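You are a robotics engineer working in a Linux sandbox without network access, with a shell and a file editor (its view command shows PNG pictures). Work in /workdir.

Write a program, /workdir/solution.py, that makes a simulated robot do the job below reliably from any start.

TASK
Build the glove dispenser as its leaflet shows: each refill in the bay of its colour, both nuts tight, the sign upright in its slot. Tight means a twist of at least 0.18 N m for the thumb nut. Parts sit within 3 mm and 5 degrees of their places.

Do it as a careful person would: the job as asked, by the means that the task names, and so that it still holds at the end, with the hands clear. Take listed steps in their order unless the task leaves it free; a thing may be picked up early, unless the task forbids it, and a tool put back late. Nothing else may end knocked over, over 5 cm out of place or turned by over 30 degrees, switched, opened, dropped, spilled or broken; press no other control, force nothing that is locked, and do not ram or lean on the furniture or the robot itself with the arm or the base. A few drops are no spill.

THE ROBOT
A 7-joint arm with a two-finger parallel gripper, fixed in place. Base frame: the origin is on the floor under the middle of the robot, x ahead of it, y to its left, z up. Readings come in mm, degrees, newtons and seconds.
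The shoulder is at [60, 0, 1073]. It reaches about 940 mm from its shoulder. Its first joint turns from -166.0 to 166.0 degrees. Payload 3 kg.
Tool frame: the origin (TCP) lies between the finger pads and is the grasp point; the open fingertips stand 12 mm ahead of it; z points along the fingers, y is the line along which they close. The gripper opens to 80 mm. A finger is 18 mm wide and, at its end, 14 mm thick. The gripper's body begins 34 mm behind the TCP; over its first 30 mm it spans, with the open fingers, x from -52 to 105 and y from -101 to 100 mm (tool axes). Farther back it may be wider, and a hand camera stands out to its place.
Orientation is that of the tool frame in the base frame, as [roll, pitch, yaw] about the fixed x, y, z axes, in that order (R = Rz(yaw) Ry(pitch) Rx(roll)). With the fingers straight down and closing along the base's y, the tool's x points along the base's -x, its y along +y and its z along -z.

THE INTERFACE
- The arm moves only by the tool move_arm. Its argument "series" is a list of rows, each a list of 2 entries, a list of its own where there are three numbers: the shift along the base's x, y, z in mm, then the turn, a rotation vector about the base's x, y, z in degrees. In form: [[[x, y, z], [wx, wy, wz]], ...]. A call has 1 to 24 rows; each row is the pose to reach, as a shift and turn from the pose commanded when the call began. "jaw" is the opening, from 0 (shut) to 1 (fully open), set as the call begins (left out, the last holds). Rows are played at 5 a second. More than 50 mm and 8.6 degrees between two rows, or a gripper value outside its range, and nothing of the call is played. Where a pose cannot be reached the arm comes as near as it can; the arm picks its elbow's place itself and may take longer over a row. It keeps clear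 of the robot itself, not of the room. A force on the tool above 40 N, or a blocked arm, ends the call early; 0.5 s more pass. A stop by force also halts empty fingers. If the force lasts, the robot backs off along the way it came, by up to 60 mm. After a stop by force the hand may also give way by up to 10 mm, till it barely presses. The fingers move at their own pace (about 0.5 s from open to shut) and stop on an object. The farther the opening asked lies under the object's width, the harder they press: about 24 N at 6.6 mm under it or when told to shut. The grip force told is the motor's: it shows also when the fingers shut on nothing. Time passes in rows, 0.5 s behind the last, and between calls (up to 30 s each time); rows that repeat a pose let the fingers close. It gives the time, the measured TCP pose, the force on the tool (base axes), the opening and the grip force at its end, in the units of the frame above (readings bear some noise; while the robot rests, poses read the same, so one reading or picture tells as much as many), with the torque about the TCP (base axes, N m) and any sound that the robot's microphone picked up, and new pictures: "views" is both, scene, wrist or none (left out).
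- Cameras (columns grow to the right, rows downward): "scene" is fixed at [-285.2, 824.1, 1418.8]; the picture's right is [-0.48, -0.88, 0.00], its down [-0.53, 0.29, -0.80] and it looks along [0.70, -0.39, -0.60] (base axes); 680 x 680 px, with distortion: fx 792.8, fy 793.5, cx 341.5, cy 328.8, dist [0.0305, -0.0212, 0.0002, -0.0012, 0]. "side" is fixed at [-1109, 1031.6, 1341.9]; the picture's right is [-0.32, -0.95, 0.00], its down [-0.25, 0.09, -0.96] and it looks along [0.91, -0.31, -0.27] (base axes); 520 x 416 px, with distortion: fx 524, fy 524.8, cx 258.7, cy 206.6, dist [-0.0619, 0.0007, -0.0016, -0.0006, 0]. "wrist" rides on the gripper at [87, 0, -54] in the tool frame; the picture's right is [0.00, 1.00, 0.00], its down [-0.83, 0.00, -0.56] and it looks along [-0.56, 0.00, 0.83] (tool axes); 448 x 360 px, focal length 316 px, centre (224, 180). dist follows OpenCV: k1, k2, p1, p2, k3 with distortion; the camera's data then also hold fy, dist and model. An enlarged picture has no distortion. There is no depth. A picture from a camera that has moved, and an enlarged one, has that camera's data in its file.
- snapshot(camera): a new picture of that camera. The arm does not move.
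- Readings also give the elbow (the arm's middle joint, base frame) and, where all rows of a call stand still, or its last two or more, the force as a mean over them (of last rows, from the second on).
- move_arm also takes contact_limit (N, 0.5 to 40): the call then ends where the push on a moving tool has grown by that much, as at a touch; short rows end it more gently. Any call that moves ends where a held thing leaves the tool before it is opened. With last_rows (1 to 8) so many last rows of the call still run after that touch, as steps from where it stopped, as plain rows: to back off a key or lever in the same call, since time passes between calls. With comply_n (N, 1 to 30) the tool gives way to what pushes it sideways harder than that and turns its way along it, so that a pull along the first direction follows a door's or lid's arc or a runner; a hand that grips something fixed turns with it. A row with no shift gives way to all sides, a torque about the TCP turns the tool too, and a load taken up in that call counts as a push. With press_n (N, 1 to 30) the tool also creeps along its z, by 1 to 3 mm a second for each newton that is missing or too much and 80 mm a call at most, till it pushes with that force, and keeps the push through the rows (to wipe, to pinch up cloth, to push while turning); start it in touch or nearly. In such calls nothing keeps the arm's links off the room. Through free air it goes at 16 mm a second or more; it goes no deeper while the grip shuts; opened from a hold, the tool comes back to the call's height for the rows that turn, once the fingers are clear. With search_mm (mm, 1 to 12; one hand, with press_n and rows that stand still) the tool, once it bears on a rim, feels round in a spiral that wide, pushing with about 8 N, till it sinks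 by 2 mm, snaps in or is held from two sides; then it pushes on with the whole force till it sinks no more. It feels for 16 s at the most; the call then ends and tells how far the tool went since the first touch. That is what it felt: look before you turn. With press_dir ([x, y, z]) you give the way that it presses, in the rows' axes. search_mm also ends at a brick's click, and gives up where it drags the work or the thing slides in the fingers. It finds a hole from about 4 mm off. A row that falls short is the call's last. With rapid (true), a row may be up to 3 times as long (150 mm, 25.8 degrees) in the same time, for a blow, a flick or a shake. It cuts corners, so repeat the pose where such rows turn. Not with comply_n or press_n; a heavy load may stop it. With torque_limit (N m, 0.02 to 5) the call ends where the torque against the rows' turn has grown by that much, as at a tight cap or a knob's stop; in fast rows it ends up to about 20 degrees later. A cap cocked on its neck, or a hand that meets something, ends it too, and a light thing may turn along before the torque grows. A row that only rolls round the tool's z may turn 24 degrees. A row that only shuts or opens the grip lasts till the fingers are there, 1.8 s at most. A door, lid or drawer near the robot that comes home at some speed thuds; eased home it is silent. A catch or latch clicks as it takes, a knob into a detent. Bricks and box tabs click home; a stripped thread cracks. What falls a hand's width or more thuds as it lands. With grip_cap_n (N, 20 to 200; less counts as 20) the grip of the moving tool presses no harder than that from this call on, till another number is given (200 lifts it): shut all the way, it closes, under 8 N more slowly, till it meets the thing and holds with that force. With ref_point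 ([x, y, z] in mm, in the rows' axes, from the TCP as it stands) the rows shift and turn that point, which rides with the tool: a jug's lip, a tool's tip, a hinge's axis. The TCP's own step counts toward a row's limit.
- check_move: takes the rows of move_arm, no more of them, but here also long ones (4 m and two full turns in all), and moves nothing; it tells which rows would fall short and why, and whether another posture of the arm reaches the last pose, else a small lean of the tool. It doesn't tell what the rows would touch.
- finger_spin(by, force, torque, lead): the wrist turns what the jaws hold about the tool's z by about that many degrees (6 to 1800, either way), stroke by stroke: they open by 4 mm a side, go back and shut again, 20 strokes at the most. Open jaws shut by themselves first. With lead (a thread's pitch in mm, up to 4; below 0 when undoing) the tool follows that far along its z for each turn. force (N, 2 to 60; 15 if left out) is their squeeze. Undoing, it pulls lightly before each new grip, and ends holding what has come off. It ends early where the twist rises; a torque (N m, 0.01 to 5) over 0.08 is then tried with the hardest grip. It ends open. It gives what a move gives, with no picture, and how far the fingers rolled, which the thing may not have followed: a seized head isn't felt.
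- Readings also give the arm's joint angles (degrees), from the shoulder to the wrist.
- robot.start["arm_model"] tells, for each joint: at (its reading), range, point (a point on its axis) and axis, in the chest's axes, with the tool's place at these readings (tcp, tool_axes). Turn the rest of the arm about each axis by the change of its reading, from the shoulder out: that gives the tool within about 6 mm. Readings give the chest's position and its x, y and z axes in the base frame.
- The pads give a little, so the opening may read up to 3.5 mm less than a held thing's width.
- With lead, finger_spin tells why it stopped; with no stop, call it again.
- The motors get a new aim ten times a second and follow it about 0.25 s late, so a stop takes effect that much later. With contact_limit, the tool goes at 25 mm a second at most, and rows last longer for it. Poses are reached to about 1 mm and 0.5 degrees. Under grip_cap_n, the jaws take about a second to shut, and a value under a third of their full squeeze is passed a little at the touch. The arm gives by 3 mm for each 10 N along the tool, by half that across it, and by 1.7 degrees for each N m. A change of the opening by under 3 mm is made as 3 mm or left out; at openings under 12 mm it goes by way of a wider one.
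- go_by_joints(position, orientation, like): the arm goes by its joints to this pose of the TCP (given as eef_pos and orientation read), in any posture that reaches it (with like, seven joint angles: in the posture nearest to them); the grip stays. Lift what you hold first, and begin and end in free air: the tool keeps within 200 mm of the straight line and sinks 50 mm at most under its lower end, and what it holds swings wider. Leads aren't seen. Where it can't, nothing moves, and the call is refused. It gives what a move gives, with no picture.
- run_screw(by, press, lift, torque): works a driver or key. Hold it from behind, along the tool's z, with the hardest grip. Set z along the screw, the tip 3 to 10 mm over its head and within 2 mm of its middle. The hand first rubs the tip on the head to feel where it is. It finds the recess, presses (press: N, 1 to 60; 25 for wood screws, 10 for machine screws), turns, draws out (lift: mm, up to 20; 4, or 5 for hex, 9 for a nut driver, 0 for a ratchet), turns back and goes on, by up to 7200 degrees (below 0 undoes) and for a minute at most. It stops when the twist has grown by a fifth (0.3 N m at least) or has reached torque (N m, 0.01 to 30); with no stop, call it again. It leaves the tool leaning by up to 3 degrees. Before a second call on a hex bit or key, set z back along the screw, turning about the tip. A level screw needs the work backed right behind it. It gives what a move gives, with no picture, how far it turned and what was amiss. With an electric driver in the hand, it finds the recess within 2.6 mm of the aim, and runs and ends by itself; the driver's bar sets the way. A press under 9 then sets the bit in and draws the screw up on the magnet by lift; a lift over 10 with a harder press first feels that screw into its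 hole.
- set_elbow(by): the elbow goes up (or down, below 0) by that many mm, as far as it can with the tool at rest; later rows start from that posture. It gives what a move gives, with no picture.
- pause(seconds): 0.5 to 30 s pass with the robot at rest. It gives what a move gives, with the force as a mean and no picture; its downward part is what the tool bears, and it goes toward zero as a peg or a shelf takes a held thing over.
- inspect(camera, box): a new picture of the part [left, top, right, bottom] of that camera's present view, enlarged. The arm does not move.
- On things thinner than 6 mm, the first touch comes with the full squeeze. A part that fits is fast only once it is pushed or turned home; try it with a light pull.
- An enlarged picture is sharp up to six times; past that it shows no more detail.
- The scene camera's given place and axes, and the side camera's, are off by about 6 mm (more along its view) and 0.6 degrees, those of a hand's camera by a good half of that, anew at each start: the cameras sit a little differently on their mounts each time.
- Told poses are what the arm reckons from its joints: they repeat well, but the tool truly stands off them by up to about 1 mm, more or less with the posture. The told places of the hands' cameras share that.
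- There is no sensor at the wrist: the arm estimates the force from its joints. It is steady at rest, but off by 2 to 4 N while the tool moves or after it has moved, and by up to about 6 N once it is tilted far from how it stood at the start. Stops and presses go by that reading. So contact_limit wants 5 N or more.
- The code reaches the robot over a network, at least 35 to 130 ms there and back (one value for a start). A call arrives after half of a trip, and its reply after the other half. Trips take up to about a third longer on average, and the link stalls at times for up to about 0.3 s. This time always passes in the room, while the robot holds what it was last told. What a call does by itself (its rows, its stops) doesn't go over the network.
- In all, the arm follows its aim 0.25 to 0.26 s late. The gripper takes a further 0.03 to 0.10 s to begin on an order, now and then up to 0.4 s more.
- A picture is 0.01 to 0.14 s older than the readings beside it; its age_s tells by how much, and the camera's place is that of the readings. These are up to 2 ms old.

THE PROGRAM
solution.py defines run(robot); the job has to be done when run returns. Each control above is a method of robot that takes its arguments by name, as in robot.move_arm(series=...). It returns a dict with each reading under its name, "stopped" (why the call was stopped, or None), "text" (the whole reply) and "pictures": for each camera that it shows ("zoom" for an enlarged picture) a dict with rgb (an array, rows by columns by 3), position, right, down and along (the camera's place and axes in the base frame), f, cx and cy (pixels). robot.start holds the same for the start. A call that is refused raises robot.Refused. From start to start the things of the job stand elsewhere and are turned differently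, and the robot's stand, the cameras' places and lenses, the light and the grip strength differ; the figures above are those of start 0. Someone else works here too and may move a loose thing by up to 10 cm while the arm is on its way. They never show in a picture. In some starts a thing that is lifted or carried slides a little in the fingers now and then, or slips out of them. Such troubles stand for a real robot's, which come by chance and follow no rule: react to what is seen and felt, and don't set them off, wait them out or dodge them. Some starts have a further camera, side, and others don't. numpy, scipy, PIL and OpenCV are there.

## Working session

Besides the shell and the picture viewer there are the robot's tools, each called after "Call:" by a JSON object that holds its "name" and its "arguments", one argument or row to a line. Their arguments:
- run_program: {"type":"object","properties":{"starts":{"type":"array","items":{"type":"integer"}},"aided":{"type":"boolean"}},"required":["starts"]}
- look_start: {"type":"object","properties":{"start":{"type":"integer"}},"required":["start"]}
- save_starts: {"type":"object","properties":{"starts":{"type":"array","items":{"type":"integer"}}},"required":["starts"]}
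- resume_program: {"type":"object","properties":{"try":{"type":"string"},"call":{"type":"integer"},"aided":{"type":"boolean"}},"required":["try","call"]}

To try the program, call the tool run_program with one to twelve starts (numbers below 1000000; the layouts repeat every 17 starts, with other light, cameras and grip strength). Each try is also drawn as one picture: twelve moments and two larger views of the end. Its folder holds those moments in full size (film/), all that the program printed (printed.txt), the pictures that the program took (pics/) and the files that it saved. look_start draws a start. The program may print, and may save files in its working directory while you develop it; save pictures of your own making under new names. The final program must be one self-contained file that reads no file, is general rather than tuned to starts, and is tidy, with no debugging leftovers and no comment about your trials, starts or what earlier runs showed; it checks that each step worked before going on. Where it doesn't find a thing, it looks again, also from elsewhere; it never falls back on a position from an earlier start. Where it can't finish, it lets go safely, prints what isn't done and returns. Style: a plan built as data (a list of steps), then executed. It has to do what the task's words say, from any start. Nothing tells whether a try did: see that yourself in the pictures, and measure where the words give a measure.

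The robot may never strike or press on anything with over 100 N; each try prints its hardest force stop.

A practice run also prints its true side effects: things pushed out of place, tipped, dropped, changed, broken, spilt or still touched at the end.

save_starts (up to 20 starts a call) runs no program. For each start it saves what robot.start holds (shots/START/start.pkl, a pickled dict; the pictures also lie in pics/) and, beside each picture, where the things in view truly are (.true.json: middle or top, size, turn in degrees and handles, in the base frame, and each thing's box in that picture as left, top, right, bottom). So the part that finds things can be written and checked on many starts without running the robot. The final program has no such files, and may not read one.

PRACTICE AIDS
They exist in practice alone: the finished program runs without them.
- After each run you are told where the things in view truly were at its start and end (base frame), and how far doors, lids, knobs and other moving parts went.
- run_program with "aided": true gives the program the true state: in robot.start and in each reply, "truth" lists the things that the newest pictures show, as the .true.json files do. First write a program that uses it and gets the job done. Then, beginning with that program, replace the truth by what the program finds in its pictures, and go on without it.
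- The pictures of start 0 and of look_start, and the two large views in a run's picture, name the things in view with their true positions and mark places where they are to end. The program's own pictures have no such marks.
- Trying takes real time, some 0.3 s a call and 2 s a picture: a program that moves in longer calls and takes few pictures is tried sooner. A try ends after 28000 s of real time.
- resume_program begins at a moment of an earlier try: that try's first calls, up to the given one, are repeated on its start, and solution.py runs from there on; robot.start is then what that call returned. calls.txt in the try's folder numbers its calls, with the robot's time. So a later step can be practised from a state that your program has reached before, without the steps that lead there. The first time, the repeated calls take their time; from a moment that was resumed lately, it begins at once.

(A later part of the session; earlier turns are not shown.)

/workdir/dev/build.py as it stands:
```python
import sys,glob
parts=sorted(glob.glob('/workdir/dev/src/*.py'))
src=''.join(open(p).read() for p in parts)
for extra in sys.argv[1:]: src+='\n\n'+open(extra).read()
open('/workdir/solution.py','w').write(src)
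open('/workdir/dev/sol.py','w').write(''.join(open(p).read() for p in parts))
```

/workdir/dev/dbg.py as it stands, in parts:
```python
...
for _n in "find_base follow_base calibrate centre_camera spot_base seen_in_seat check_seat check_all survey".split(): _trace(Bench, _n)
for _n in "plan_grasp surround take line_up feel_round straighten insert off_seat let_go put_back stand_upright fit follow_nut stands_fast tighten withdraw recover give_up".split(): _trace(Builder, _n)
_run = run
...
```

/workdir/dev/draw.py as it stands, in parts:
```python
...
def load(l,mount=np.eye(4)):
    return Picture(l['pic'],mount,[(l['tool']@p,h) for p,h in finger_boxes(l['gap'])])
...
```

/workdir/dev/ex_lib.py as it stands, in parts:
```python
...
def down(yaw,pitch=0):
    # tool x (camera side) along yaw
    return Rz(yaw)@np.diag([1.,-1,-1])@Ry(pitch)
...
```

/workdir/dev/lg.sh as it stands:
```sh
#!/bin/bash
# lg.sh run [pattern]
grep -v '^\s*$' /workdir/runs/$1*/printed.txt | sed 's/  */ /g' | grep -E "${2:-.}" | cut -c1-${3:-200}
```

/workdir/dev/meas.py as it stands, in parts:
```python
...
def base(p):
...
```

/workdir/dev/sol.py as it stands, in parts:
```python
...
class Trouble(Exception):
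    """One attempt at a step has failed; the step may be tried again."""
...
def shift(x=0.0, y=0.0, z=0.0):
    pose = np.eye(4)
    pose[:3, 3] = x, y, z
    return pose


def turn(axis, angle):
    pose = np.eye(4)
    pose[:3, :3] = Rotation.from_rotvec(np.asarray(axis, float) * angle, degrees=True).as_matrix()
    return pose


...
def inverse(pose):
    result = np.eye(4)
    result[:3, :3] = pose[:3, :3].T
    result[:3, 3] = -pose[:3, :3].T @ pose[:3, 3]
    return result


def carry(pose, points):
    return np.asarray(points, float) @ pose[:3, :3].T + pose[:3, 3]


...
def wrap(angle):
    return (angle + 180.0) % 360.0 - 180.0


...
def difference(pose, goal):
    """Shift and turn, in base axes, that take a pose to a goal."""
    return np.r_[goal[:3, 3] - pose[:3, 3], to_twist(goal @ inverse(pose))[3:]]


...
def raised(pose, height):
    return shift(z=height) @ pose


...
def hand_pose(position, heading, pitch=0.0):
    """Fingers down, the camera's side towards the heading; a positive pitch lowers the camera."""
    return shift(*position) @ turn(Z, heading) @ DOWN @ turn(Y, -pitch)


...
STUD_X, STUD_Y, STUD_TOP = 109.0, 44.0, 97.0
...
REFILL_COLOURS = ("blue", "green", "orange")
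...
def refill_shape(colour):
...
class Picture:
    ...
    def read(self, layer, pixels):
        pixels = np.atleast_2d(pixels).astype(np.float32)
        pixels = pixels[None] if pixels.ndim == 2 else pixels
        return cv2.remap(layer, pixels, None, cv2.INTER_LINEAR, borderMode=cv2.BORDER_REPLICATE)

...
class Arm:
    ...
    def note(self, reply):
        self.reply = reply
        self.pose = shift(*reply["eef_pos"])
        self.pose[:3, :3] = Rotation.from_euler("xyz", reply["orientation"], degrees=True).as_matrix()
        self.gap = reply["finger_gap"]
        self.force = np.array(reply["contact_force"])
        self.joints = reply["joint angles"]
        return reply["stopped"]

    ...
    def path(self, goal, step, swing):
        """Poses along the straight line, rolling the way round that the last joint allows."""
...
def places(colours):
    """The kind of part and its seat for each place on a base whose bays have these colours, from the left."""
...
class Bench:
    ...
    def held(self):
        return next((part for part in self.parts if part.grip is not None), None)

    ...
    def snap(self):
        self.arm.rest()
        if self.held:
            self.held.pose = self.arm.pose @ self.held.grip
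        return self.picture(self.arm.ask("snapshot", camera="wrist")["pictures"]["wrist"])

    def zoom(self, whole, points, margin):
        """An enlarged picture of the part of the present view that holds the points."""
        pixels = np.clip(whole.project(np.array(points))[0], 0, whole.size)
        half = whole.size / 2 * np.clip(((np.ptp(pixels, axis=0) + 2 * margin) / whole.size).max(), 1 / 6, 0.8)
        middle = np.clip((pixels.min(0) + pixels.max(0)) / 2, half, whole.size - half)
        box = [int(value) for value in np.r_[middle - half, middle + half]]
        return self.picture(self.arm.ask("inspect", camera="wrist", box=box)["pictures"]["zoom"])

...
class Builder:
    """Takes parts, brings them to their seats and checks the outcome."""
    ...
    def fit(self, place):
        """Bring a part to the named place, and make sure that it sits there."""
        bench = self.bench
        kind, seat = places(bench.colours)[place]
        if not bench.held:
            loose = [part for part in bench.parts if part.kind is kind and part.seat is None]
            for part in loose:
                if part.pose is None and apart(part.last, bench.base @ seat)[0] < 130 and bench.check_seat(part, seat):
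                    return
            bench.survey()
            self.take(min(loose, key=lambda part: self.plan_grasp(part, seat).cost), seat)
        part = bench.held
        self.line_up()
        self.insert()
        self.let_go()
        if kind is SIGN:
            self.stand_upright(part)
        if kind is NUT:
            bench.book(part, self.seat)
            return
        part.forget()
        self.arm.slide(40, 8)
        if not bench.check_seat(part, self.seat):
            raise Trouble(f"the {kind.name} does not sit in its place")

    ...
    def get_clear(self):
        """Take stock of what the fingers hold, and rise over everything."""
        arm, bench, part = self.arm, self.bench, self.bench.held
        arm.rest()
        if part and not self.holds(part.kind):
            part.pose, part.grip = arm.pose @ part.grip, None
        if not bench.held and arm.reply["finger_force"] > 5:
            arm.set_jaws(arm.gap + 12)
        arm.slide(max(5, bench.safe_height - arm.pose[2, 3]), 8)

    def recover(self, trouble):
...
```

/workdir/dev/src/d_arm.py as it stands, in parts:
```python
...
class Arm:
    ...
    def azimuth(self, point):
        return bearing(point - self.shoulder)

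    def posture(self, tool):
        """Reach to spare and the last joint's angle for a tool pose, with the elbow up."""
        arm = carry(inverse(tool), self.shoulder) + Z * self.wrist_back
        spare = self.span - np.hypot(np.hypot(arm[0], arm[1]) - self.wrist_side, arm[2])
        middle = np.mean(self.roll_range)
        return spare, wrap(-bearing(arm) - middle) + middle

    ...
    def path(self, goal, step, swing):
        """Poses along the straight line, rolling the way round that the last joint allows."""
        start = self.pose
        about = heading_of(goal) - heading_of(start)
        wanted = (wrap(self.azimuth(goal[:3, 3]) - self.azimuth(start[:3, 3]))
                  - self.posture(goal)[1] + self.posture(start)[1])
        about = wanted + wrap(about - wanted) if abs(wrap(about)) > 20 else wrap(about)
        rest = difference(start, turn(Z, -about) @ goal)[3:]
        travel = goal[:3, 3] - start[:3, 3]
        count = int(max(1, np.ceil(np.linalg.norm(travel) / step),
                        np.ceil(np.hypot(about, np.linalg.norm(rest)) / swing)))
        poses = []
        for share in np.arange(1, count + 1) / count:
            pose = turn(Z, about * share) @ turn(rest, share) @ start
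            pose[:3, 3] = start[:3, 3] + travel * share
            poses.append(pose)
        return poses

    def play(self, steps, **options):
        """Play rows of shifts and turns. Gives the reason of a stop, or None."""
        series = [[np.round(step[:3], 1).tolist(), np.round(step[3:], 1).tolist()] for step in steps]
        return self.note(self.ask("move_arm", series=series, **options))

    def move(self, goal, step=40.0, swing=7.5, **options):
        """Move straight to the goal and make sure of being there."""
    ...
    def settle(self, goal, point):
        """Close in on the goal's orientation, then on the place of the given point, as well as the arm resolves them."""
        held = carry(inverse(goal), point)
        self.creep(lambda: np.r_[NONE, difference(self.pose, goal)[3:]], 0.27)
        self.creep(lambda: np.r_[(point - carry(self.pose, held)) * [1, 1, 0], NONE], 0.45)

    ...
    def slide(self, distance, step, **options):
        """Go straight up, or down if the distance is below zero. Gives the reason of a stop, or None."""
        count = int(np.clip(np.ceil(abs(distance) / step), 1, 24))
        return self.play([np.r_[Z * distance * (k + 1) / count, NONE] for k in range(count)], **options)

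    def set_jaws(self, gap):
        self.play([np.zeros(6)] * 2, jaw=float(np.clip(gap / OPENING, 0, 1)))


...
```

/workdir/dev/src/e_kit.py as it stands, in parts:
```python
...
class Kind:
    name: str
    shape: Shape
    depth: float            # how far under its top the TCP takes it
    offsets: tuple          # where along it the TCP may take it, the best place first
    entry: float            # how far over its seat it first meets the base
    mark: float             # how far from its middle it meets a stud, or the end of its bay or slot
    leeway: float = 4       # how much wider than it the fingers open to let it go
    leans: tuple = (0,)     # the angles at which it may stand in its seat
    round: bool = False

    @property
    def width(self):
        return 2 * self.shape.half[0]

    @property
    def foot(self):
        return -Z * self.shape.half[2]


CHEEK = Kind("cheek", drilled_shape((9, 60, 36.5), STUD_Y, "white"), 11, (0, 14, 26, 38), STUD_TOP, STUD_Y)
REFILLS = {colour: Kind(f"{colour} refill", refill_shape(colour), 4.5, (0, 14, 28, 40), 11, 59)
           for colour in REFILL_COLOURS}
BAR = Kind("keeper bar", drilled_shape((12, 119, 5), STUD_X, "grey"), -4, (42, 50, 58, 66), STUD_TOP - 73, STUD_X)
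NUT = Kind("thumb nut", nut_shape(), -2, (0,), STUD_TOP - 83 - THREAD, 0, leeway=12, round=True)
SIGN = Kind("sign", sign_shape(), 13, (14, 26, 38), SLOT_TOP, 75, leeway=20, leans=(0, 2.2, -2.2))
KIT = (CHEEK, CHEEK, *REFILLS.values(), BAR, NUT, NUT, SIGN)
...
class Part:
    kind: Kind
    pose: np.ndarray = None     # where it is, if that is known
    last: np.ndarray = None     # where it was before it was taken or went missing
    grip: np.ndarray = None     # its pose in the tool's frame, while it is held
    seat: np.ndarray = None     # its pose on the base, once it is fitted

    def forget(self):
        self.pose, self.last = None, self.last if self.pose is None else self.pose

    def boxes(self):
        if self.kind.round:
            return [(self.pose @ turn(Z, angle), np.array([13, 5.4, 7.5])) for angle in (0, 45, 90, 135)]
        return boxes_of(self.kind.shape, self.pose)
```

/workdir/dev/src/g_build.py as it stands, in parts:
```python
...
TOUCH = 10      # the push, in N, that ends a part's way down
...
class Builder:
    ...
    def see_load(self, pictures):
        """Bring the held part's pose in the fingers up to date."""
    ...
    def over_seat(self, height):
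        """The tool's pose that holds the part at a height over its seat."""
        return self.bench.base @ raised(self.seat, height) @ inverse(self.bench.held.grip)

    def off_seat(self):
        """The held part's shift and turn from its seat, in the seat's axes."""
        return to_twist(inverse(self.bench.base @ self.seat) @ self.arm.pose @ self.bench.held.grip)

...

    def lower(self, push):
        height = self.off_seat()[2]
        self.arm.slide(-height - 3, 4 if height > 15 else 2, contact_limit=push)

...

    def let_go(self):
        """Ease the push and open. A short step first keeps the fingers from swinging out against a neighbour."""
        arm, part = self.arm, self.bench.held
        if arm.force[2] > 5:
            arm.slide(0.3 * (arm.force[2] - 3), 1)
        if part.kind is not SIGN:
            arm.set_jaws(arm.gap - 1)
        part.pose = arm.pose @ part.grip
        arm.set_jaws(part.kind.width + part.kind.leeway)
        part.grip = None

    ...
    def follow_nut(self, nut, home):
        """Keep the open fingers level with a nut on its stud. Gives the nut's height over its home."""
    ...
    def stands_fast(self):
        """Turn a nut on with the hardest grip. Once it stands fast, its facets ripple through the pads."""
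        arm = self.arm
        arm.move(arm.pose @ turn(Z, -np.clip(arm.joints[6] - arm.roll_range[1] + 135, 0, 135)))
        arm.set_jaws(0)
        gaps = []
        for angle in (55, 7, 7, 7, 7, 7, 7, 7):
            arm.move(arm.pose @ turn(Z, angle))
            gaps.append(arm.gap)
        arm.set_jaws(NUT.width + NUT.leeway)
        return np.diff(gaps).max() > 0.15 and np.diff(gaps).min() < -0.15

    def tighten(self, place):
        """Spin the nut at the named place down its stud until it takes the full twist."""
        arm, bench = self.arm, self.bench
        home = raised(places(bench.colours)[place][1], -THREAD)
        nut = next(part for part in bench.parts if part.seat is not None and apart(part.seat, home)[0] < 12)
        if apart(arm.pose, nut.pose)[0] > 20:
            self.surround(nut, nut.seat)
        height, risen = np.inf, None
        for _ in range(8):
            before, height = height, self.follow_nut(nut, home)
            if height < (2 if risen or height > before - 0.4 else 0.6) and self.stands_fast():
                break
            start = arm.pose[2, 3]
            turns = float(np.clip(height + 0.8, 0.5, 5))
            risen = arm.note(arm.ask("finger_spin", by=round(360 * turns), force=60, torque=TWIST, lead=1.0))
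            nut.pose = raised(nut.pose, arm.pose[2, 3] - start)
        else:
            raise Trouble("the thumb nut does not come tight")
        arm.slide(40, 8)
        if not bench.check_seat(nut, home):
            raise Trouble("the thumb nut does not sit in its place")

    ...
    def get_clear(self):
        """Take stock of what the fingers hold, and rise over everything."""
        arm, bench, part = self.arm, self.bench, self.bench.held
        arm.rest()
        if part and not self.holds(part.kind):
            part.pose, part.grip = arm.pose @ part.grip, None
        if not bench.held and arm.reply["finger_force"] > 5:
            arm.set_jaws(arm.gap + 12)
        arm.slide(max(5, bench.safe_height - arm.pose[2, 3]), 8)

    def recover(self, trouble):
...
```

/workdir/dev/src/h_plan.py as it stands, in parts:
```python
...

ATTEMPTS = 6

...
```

View /workdir/v/slot.png

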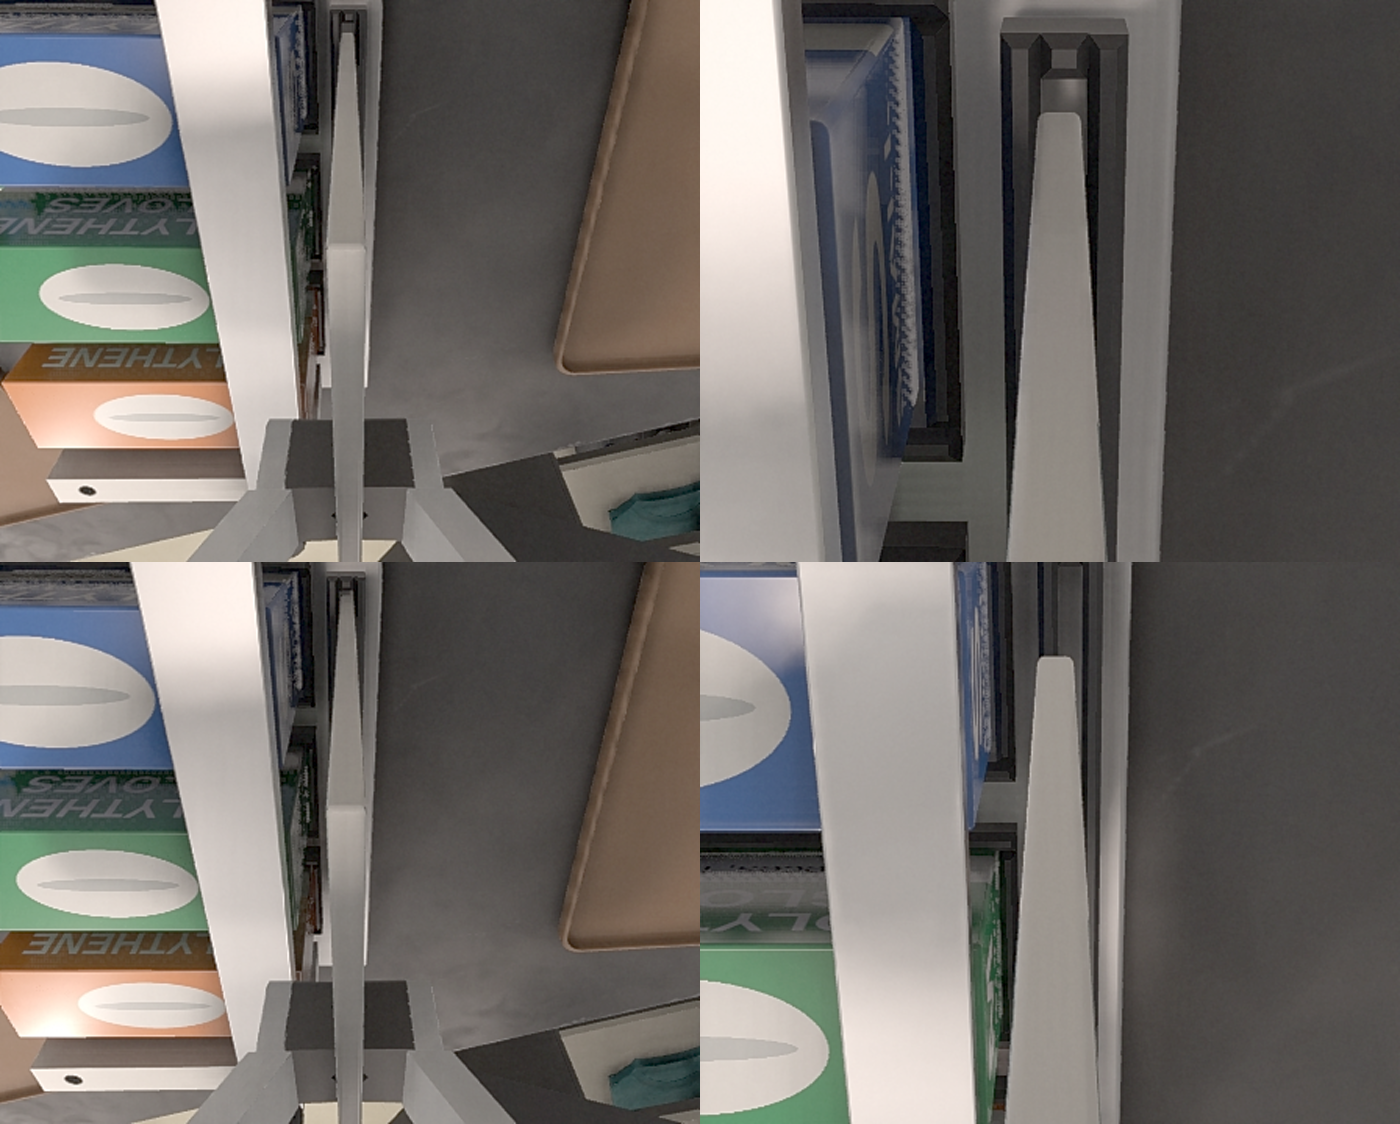

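```bash
cd /workdir && for s in 9 12; do echo == $s; dev/lg.sh 024_start$s "." 260 | awk '/> tighten right/,/Could/' | grep -vE "^ (FIT|TRUE)|pause" | head -42; done
```

```text
== 9
> tighten right thumb nut
> follow_nut thumb nut
 #443 t671 move_a 2 [[0.0, 0.0, -0.1], [0.2, -0.1, 0.0]] -> [329.2, 486.6, 837.2] F[0.5, -0.3, -1.3] g37.7/0.0 q7 76.4 ez 1330 
 #444 t672 move_a 2 [[0.0, 0.0, 0.0], [-0.2, -0.1, 0.3]] -> [329.0, 486.7, 837.2] F[0.7, -0.4, -1.4] g37.7/0.0 q7 76.5 ez 1330 
 #445 t673 move_a 2 [[0.0, 0.0, 0.0], [-0.2, 0.2, -0.0]] -> [329.2, 486.7, 837.2] F[0.4, -0.2, -1.3] g37.7/0.1 q7 76.2 ez 1329 
 HEIGHT follow_nut 5.906431205790454
 #446 t738 finger {'by': 1800, 'force': 60, 'torque': 0.35, 'lead': 1.0} -> [327.5, 487.8, 835.0] F[3.0, -0.6, -0.8] g38.4/0.1 q7 118.7 ez 1316 
 TEXT mean force: [2.79, -0.83, -0.78] | wrist_torque: [0.12, 0.33, 0.15] | stops so far: 1, the hardest at 40 N | fingers rolled: 970.0 | strokes: 6
> follow_nut thumb nut
 #450 t740 move_a 2 [[0.0, 0.0, 1.1], [-0.3, -0.5, 0.0]] -> [327.6, 488.1, 836.9] F[2.5, -0.7, -0.2] g38.4/0.0 q7 119.7 ez 1317 
 HEIGHT follow_nut 2.9124611309455304
 #451 t804 finger {'by': 1336, 'force': 60, 'torque': 0.35, 'lead': 1.0} -> [328.9, 487.9, 833.8] F[1.1, -1.8, -1.8] g38.4/0.0 q7 118.6 ez 1315 
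 TEXT mean force: [0.87, -1.74, -1.94] | wrist_torque: [0.25, 0.09, -0.1] | stops so far: 1, the hardest at 40 N | fingers rolled: 900.0 | strokes: 6
> follow_nut thumb nut
 #455 t807 move_a 2 [[0.0, 0.0, -0.1], [-0.6, -0.8, 0.0]] -> [329.1, 487.8, 833.9] F[1.2, -1.4, -1.1] g38.4/0.0 q7 118.4 ez 1312 
 #456 t808 move_a 2 [[0.0, 0.0, 0.0], [0.1, 0.0, -0.2]] -> [329.0, 487.9, 834.0] F[2.1, -1.8, -0.6] g38.4/0.0 q7 118.0 ez 1310 
 HEIGHT follow_nut 0.4840342791820831
> stands_fast
 #457 t809 move_a 23 [[0.0, 0.0, 0.0], [0.3, -0.3, -160.4]] -> [328.6, 488.6, 834.5] F[0.9, -0.9, -0.6] g38.4/0.1 q7 118.5 ez 1179 
! stands_fast: Trouble the arm fell short
> recover
 #459 t811 move_a 8 [[0.0, 0.0, 58.5], [0.0, 0.0, 0.0]] -> [328.7, 488.4, 842.2] F[0.9, -1.5, -0.8] g38.4/0.0 q7 118.6 ez 1177 
> tighten right thumb nut
> follow_nut thumb nut
 #463 t814 move_a 3 [[0.0, 0.0, -8.8], [-0.1, 0.2, -0.0]] -> [328.8, 488.7, 833.4] F[0.8, -1.0, 0.3] g38.4/0.1 q7 118.3 ez 1175 
 HEIGHT follow_nut 0.17279361713792696
> stands_fast
 #464 t815 move_a 23 [[0.0, 0.0, 0.0], [-0.4, 0.0, -160.2]] -> [328.7, 488.6, 833.4] F[0.8, -1.2, 0.2] g38.4/0.0 q7 118.3 ez 1175 
! stands_fast: Trouble the arm fell short
> recover
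 #466 t817 move_a 8 [[0.0, 0.0, 59.5], [0.0, 0.0, 0.0]] -> [328.2, 487.8, 843.0] F[1.1, -0.6, -1.5] g38.4/0.1 q7 118.5 ez 1181 
> tighten right thumb nut
> follow_nut thumb nut
 #470 t820 move_a 3 [[0.0, 0.0, -9.4], [-0.2, -0.3, 0.0]] -> [328.6, 488.4, 833.5] F[0.7, 0.2, -0.1] g38.4/0.1 q7 118.7 ez 1172 
 #471 t821 move_a 2 [[0.0, 0.0, 0.0], [0.3, 0.1, -0.0]] -> [328.5, 488.4, 833.5] F[0.9, 0.3, -0.1] g38.4/0.1 q7 118.7 ez 1172 
 #472 t822 move_a 2 [[0.0, 0.0, 0.0], [0.3, 0.1, -0.0]] -> [328.5, 488.3, 833.5] F[0.8, 0.2, -0.5] g38.4/0.1 q7 118.3 ez 1173 
 #473 t823 move_a 2 [[-0.2, -0.2, -0.0], [0.0, 0.0, 0.0]] -> [328.6, 488.2, 833.5] F[1.1, 0.2, -0.5] g38.4/0.0 q7 118.3 ez 1173 
 #474 t824 move_a 2 [[-0.2, -0.2, -0.0], [0.0, 0.0, 0.0]] -> [328.5, 488.3, 833.5] F[0.9, 0.0, -0.5] g38.4/0.2 q7 118.3 ez 1173 
 #475 t825 move_a 2 [[-0.2, -0.2, -0.0], [0.0, 0.0, 0.0]] -> [328.4, 487.1, 833.3] F[0.6, -0.1, -0.3] g38.4/0.0 q7 118.2 ez 1173 
 #476 t826 move_a 2 [[-0.1, 0.5, 0.0], [0.0, 0.0, 0.0]] -> [328.4, 488.3, 833.3] F[0.0, 0.2, -0.5] g38.4/0.1 q7 118.3 ez 1173 
 HEIGHT follow_nut 0.22654962588353555
> stands_fast
== 12
> tighten right thumb nut
> follow_nut thumb nut
 #548 t810 move_a 2 [[0.0, 0.0, 0.6], [-0.2, 0.0, -0.0]] -> [216.7, 467.3, 837.9] F[-0.9, 0.1, 0.4] g37.8/0.1 q7 -33.3 ez 1353 
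 HEIGHT follow_nut 5.8653067066883295
 #549 t876 finger {'by': 1800, 'force': 60, 'torque': 0.35, 'lead': 1.0} -> [216.9, 466.4, 835.0] F[0.0, -0.4, 1.3] g38.6/0.2 q7 118.9 ez 1353 
 TEXT mean force: [-0.12, -0.43, 1.07] | wrist_torque: [0.07, -0.09, 0.24] | fingers rolled: 1070.0 | strokes: 7
> follow_nut thumb nut
 #553 t878 move_a 2 [[0.0, 0.0, -0.8], [0.2, -0.7, 0.0]] -> [216.9, 466.4, 835.0] F[0.0, -0.9, 1.3] g38.6/0.1 q7 119.7 ez 1353 
 #554 t879 move_a 2 [[0.0, 0.0, 0.0], [0.1, -0.1, 0.0]] -> [216.8, 466.4, 835.0] F[0.0, -0.9, 1.3] g38.6/0.1 q7 119.7 ez 1353 
 #555 t880 move_a 2 [[0.0, 0.0, 0.0], [0.1, -0.1, 0.0]] -> [216.9, 466.4, 835.0] F[0.1, -0.9, 1.3] g38.6/0.0 q7 119.7 ez 1353 
 #556 t881 move_a 2 [[0.0, 0.0, 0.0], [0.1, -0.1, 0.0]] -> [216.7, 466.4, 835.0] F[-0.2, -0.6, 0.6] g38.6/0.0 q7 119.9 ez 1354 
 #557 t882 move_a 2 [[0.0, 0.0, 0.0], [-0.2, 0.1, 0.0]] -> [216.5, 466.2, 834.1] F[-0.7, 0.4, 0.6] g38.6/0.0 q7 118.5 ez 1353 
 #558 t883 move_a 2 [[0.0, 0.0, 0.0], [0.1, 0.1, -0.2]] -> [216.7, 466.2, 834.1] F[0.3, 1.3, 0.6] g38.6/0.2 q7 117.4 ez 1352 
 #559 t884 move_a 2 [[0.0, 0.0, 0.0], [0.1, -0.2, 0.1]] -> [216.5, 466.7, 834.4] F[0.6, -0.4, 0.2] g38.6/0.1 q7 116.6 ez 1352 
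 #560 t885 move_a 2 [[0.0, 0.0, 0.0], [-0.2, 0.4, 0.2]] -> [216.6, 466.7, 834.2] F[0.3, -0.9, -0.1] g38.6/0.1 q7 115.8 ez 1352 
 #561 t886 move_a 2 [[0.2, -0.2, -0.0], [0.0, 0.0, 0.0]] -> [216.6, 466.7, 834.4] F[0.3, -0.9, -0.1] g38.6/0.0 q7 115.8 ez 1352 
 #562 t887 move_a 2 [[0.2, -0.2, -0.0], [0.0, 0.0, 0.0]] -> [217.5, 465.6, 834.3] F[-1.2, 0.2, 0.2] g38.6/0.0 q7 115.7 ez 1352 
 #563 t888 move_a 2 [[-0.3, 0.5, -0.0], [0.0, 0.0, 0.0]] -> [216.4, 466.9, 834.5] F[-0.5, -0.6, 0.2] g38.6/0.1 q7 115.8 ez 1352 
 #564 t889 move_a 2 [[0.4, -0.3, -0.0], [0.0, 0.0, 0.0]] -> [217.6, 466.7, 834.5] F[-0.6, -0.8, 0.0] g38.6/0.0 q7 115.7 ez 1352 
 #565 t890 move_a 2 [[-0.4, -0.2, -0.0], [0.0, 0.0, 0.0]] -> [217.0, 466.2, 834.3] F[-0.5, -0.7, 0.0] g38.6/0.0 q7 115.8 ez 1352 
 HEIGHT follow_nut 2.5924017133980897
 #566 t943 finger {'by': 1221, 'force': 60, 'torque': 0.35, 'lead': 1.0} -> [216.7, 465.5, 834.0] F[0.9, 1.0, 1.3] g24.6/38.4 q7 119.2 ez 1317 the arm has no room for the strokes
 TEXT wrist_torque: [-0.02, 0.07, 0.04] | fingers rolled: 361.0 | strokes: 9 | stopped: the arm has no room for the strokes
> follow_nut thumb nut
 #570 t946 move_a 2 [[0.0, 0.0, -0.9], [-0.4, -0.1, 0.0]] -> [216.7, 465.5, 834.0] F[-0.6, -0.5, 1.3] g24.6/37.8 q7 119.3 ez 1317 
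 #571 t947 move_a 2 [[0.0, 0.0, 0.0], [-0.3, 0.1, 0.0]] -> [216.7, 465.5, 834.0] F[-0.8, -0.4, 1.3] g24.6/38.0 q7 119.3 ez 1317 
 #572 t948 move_a 2 [[0.0, 0.0, 0.0], [-0.3, 0.1, 0.0]] -> [216.7, 465.5, 833.9] F[-0.5, -0.5, 1.2] g24.6/37.5 q7 119.2 ez 1317 
 #573 t949 move_a 2 [[0.0, 0.0, 0.0], [-0.4, 0.1, 0.0]] -> [216.7, 465.5, 833.9] F[-0.4, -0.1, 1.3] g24.6/38.4 q7 119.2 ez 1317 
 #574 t950 move_a 2 [[0.0, 0.0, 0.0], [-0.4, 0.1, 0.0]] -> [216.7, 465.5, 833.9] F[-0.5, -0.2, 1.2] g24.6/37.8 q7 119.2 ez 1317 
 #575 t950 move_a 2 [[0.0, 0.0, 0.0], [-0.3, 0.1, 0.0]] -> [216.7, 465.5, 833.9] F[-0.5, -0.2, 1.2] g24.6/38.5 q7 119.2 ez 1317 
 #576 t952 move_a 2 [[0.0, 0.0, 0.0], [-0.4, 0.1, 0.0]] -> [216.7, 465.5, 833.9] F[-0.6, -0.3, 1.4] g24.6/37.9 q7 119.2 ez 1317 
 #577 t952 move_a 2 [[0.0, 0.0, 0.0], [2.1, -0.8, -0.0]] -> [216.7, 465.3, 833.9] F[0.4, 0.8, 0.4] g24.6/38.3 q7 117.8 ez 1319 
 HEIGHT follow_nut 1.4991104054684001
> stands_fast
 #578 t953 move_a 23 [[0.0, 0.0, 0.0], [-1.7, 3.7, -160.5]] -> [216.7, 465.3, 833.9] F[-0.6, 0.1, 0.1] g24.6/37.7 q7 118.5 ez 1319 
! stands_fast: Trouble the arm fell short
> recover
 #580 t956 move_a 2 [[0.0, 0.0, 0.0], [0.0, 0.0, 0.0]] {'jaw': 0.46} -> [216.5, 465.4, 834.0] F[-0.3, -1.1, -0.2] g36.7/0.1 q7 118.7 ez 1319 
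 #581 t956 move_a 8 [[0.0, 0.0, 57.3], [0.0, 0.0, 0.0]] -> [216.8, 465.5, 836.3] F[-0.9, -0.3, -0.8] g36.7/0.0 q7 119.0 ez 1321 
> tighten right thumb nut
> follow_nut thumb nut
 #585 t959 move_a 2 [[0.0, 0.0, -2.7], [-2.4, 0.6, -0.0]] -> [216.9, 465.5, 836.3] F[-0.9, -0.3, -0.8] g36.7/0.0 q7 119.0 ez 1321 
```

```bash
cd /workdir && cp -r dev/src dev/src_024 && python - <<'E'
import re
def sub(path, old, new):
    s=open(path).read(); assert s.count(old)==1,(path,old,s.count(old)); open(path,'w').write(s.replace(old,new))
A='dev/src/d_arm.py'; G='dev/src/g_build.py'; K='dev/src/e_kit.py'; P='dev/src/h_plan.py'
sub(A,'''        wanted = (wrap(self.azimuth(goal[:3, 3]) - self.azimuth(start[:3, 3]))
                  - self.posture(goal)[1] + self.posture(start)[1])
''','''        roll = self.joints[6] + wrap(self.posture(start)[1] - self.joints[6])
        wanted = wrap(self.azimuth(goal[:3, 3]) - self.azimuth(start[:3, 3])) - self.posture(goal)[1] + roll
''')
sub(A,'''    def set_jaws(self, gap):
''','''    def unwind(self, room):
        """Roll the hand until its last joint has so much room to turn either way."""
        angle = np.clip(self.joints[6], self.roll_range[0] + room, self.roll_range[1] - room) - self.joints[6]
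        if abs(angle) > 3:
            self.move(self.pose @ turn(Z, angle), swing=15)

    def set_jaws(self, gap):
''')
sub(K,'''    round: bool = False

''','''    round: bool = False
    drilled: bool = True    # whether it goes over studs, and not between walls

''')
sub(K,'''REFILLS = {colour: Kind(f"{colour} refill", refill_shape(colour), 4.5, (0, 14, 28, 40), 11, 59)
''','''REFILLS = {colour: Kind(f"{colour} refill", refill_shape(colour), 4.5, (0, 14, 28, 40), 11, 59, drilled=False)
''')
sub(K,'''leeway=20, leans=(0, 2.2, -2.2))''','''leeway=20, leans=(0, 2.2, -2.2), drilled=False)''')
sub(K,'''    seat: np.ndarray = None     # its pose on the base, once it is fitted
''','''    seat: np.ndarray = None     # its pose on the base, once it is fitted
    caught: bool = False        # whether it has failed to go in
''')
sub(P,'ATTEMPTS = 6','ATTEMPTS = 8')
s=open(G).read()
a=s.index('    def lower(self, push):'); b=s.index('    def let_go(self):')
s=s[:a]+'''    def hover(self, goal, point):
        """Come down to a pose just over the entry, with the given point of the held part true to its place."""
        arm = self.arm
        arm.move(raised(goal, 5), step=15, swing=3)
        arm.slide(goal[2, 3] - arm.pose[2, 3], 4)
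        arm.settle(goal, carry(goal @ self.bench.held.grip, point))

    def lower(self, push):
        """Lower the held part until it bears, slowly near its seat."""
        for end, step in ((6, 4), (-3, 1.5)):
            height = self.off_seat()[2]
            if height > end + 2 and self.arm.slide(end - height, step, contact_limit=push):
                return

    def set_in(self):
        """Lower the held part squarely."""
        kind = self.bench.held.kind
        self.hover(self.over_seat(kind.entry + 4), kind.foot)
        if not self.arm.slide(-9, 2, contact_limit=TOUCH):
            self.lower(TOUCH)

    def tip_in(self):
        """Wiggle one corner of the held part between the walls, push it to their end, and bring the other end down."""
        part = self.bench.held
        end, entry = np.sign(part.grip[0, 1]), part.kind.entry
        corner = part.kind.foot + Y * end * part.kind.mark

        def tipped(across, along, height, tilt=3.0):
            pose = shift(across, end * along, height) @ shift(*corner) @ turn(X, -end * tilt) @ shift(*-corner)
            return self.bench.base @ self.seat @ pose @ inverse(part.grip)

        start = tipped(0, -2.5, entry + 2)
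        wiggle = [tipped(2 * np.sin(k * np.pi / 4), -2.5, entry + 2 - k / 4) for k in range(1, 25)]
        finish = [tipped(0, along, entry - 4) for along in (-1.5, -0.5, 0.5, 1.5, 2, 2)]
        finish += [tipped(0, 2, height) for height in np.linspace(entry - 5, 3, 6)]
        finish += [tipped(0, 2 * share, 3, 3 * share) for share in (0.8, 0.6, 0.4, 0.2, 0)]
        self.hover(start, corner)
        for origin, poses in ((start, wiggle), (wiggle[-1], finish)):
            if self.arm.play([difference(origin, pose) for pose in poses], contact_limit=1.2 * TOUCH):
                return
        self.lower(TOUCH)

    def feel_round(self):
        self.arm.play([np.zeros(6)] * 5, press_n=10, search_mm=3, press_dir=[0, 0, -1])

    def straighten(self, height):
        """Set the held part true about the point where it has entered: a cheek's stud, or the middle of its foot."""
        arm, part = self.arm, self.bench.held
        pivot = part.kind.foot + Z * min(part.kind.entry - height, 2 * part.kind.shape.half[2]) / 2
        pivot = carry(part.grip, pivot + Y * STUD_Y * self.seat[1, 1] * (part.kind is CHEEK))
        goal = self.over_seat(height + 2)
        goal = shift(*(carry(arm.pose, pivot) - carry(goal, pivot))[:2]) @ goal
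        arm.move(goal, step=3, swing=1)
        arm.settle(goal, carry(goal, pivot))

    def insert(self):
        """Bring the held part into its seat. Where it catches on a stud, feel round; where it jams, set it true."""
        arm, bench, part = self.arm, self.bench, self.bench.held
        kind, jam = part.kind, np.inf
        if kind is SIGN or part.caught and not kind.drilled:
            self.tip_in()
        else:
            self.set_in()
        for _ in range(6):
            whole = bench.snap()
            self.see_load([whole, bench.zoom(whole, [arm.pose[:3, 3]], 70)] if kind.round else [whole])
            off = self.off_seat()
            aside, height, tilt = np.linalg.norm(off[:2]), off[2], abs(off[3]) * (not kind.round)
            highest = height + kind.mark * np.radians(tilt)
            if height > -3.5 and highest < (4.5 if kind.drilled else kind.entry - 5) and aside < 7:
                return
            entered = highest < kind.entry - 3
            if not kind.drilled or highest < 4.5 or tilt > 8 or not entered and (aside > 2.5 or tilt > 2):
                break
            if entered and height < jam - 2:
                jam = height
                self.straighten(height)
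                self.lower(1.5 * TOUCH)
            else:
                self.feel_round()
        part.caught = True
        raise Trouble(f"the {kind.name} does not go into its place")

'''+s[b:]
open(G,'w').write(s)
sub(G,'''        arm.move(arm.pose @ turn(Z, -np.clip(arm.joints[6] - arm.roll_range[1] + 135, 0, 135)))
''','')
sub(G,'''            before, height = height, self.follow_nut(nut, home)
            if height < (2 if risen or height > before - 0.4 else 0.6) and self.stands_fast():
                break
''','''            arm.set_jaws(NUT.width + NUT.leeway)
            arm.unwind(150)
            before, height = height, self.follow_nut(nut, home)
            if height < (2 if risen or height > before - 0.4 else 0.6):
                if self.stands_fast():
                    break
                arm.unwind(150)
''')
sub(G,'''            arm.set_jaws(arm.gap + 12)
''','''            arm.set_jaws(arm.gap + 12)
        arm.unwind(15)
''')
sub('dev/dbg.py','line_up feel_round','line_up tip_in feel_round')
E
grep -n "put_back" -A12 dev/src/g_build.py | sed -n 1,16p
```

```text
265:    def put_back(self):
266-        """Set the held part down where it was taken from."""
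267-        arm, part = self.arm, self.bench.held
268-        tool = level(part.last) @ inverse(part.grip)
269-        self.bench.travel(raised(tool, 25))
270-        arm.settle(raised(tool, 25), carry(part.last, part.kind.foot) + Z * 25)
271-        arm.slide(-35, 2, contact_limit=TOUCH)
272-        if part.kind is SIGN and arm.pose[2, 3] > tool[2, 3] + 5:
273-            self.feel_round()
274-        self.let_go()
275-
276-    def stand_upright(self, sign):
277-        """Where the sign has tipped against a wall of its slot, stand it up by a pinch."""
--
393:            self.put_back()
394-            self.get_clear()
```

```bash
cd /workdir && python - <<'E'
s=open('dev/src/g_build.py').read()
s=s.replace('''        if not bench.held and arm.reply["finger_force"] > 5:
            arm.set_jaws(arm.gap + 12)
        arm.unwind(15)
''','''        if not bench.held:
            if arm.reply["finger_force"] > 5:
                arm.set_jaws(arm.gap + 12)
            arm.unwind(10)
''')
open('dev/src/g_build.py','w').write(s)
E
python dev/build.py dev/dbg.py && cat > dev/mock1.py <<'E'
import sys; sys.path.insert(0,'/workdir/dev')
from sol import *
import pickle
np.set_printoptions(precision=2,suppress=True,linewidth=200)
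st=pickle.load(open('/workdir/shots/0/start.pkl','rb'))
class R:
    Refused=RuntimeError; start=st
    def __init__(s): s.pose=None
    def reply(s):
        r=dict(st); r['eef_pos']=s.pose[:3,3].tolist(); r['orientation']=Rotation.from_matrix(s.pose[:3,:3]).as_euler('xyz',degrees=True).tolist(); r['stopped']=None; return r
    def move_arm(s,series,**k):
        o=s.pose
        for sh,w in series:
            s.pose=turn(w,1.0)@o; s.pose[:3,3]=o[:3,3]+sh
            p=inverse(b.bench.base@b.seat)@s.pose@part.grip
            print(carry(p,[0,75,-67.5])+[0,0,67.5],carry(p,[0,-75,-67.5])+[0,0,67.5])
        print('--',k); return s.reply()
r=R(); b=Builder(r); b.bench.base=shift(400,450,732)@turn(Z,30); b.seat=places(REFILL_COLOURS)['sign'][1]
part=b.bench.parts[-1]; part.grip=inverse(hand_pose((0,14,54.5),90,7))
r.pose=b.over_seat(28); b.arm.note(r.reply()); b.arm.joints=[0]*6+[b.arm.posture(r.pose)[1]]
b.tip_in()
E
python dev/mock1.py
```

```text
[ 0.08 73.7  25.42] [  0.07 -76.24  29.41]
[-0.03 72.47 22.97] [ -0.03 -77.32  30.83]
[-0.03 72.47 22.97] [ -0.03 -77.32  30.83]
-- {}
[-0.03 72.47 20.47] [ -0.03 -77.32  28.33]
[-0.03 72.47 17.97] [ -0.03 -77.32  25.83]
-- {}
[ 1.36 72.48 17.77] [  1.36 -77.32  25.63]
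[ 1.94 72.49 17.47] [  1.94 -77.31  25.33]
[ 1.36 72.48 17.17] [  1.36 -77.32  25.03]
[-0.03 72.47 16.97] [ -0.03 -77.32  24.83]
[-1.42 72.47 16.77] [ -1.42 -77.33  24.63]
[-2.01 72.46 16.47] [ -2.01 -77.34  24.33]
[-1.42 72.47 16.17] [ -1.42 -77.33  24.03]
[-0.03 72.47 15.97] [ -0.03 -77.32  23.83]
[ 1.36 72.48 15.77] [  1.36 -77.32  23.63]
[ 1.94 72.49 15.47] [  1.94 -77.31  23.33]
[ 1.36 72.48 15.17] [  1.36 -77.32  23.03]
[-0.03 72.47 14.97] [ -0.03 -77.32  22.83]
[-1.42 72.47 14.77] [ -1.42 -77.33  22.63]
[-2.01 72.46 14.47] [ -2.01 -77.34  22.33]
[-1.42 72.47 14.17] [ -1.42 -77.33  22.03]
[-0.03 72.47 13.97] [ -0.03 -77.32  21.83]
[ 1.36 72.48 13.77] [  1.36 -77.32  21.63]
[ 1.94 72.49 13.47] [  1.94 -77.31  21.33]
[ 1.36 72.48 13.17] [  1.36 -77.32  21.03]
[-0.03 72.47 12.97] [ -0.03 -77.32  20.83]
[-1.42 72.47 12.77] [ -1.42 -77.33  20.63]
[-2.01 72.46 12.47] [ -2.01 -77.34  20.33]
[-1.42 72.47 12.17] [ -1.42 -77.33  20.03]
[-0.03 72.47 11.97] [ -0.03 -77.32  19.83]
-- {'contact_limit': 12.0}
[-0.02 73.5  11.97] [ -0.02 -76.29  19.83]
[-0.05 74.44 11.97] [ -0.05 -75.35  19.83]
[-0.03 75.47 11.97] [ -0.03 -74.32  19.83]
[-0.02 76.5  11.97] [ -0.02 -73.29  19.83]
[ 0.01 76.95 11.97] [  0.01 -72.84  19.83]
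[ 0.01 76.95 11.97] [  0.01 -72.84  19.83]
[ 0.01 76.95 10.97] [  0.01 -72.84  18.83]
[ 0.01 76.95  9.37] [  0.01 -72.84  17.23]
[ 0.01 76.95  7.77] [  0.01 -72.84  15.63]
[ 0.01 76.95  6.17] [  0.01 -72.84  14.03]
[ 0.01 76.95  4.57] [  0.01 -72.84  12.43]
[ 0.01 76.95  2.97] [  0.01 -72.84  10.83]
[-0.07 76.52  2.93] [ -0.07 -73.35   9.26]
[-0.06 76.03  2.91] [ -0.06 -73.89   7.71]
[ 0.02 75.87  2.98] [  0.02 -74.1    6.04]
[-0.06 75.42  2.99] [ -0.06 -74.57   4.51]
[ 0. 75.  3.] [ -0. -75.   3.]
-- {'contact_limit': 12.0}
[ 0.  75.   1.8] [ -0.  -75.    1.8]
[ 0.  75.   0.6] [ -0.  -75.    0.6]
[ 0.  75.  -0.6] [ -0.  -75.   -0.6]
[ 0.  75.  -1.8] [ -0.  -75.   -1.8]
[ 0. 75. -3.] [ -0. -75.  -3.]
-- {'contact_limit': 10}
```

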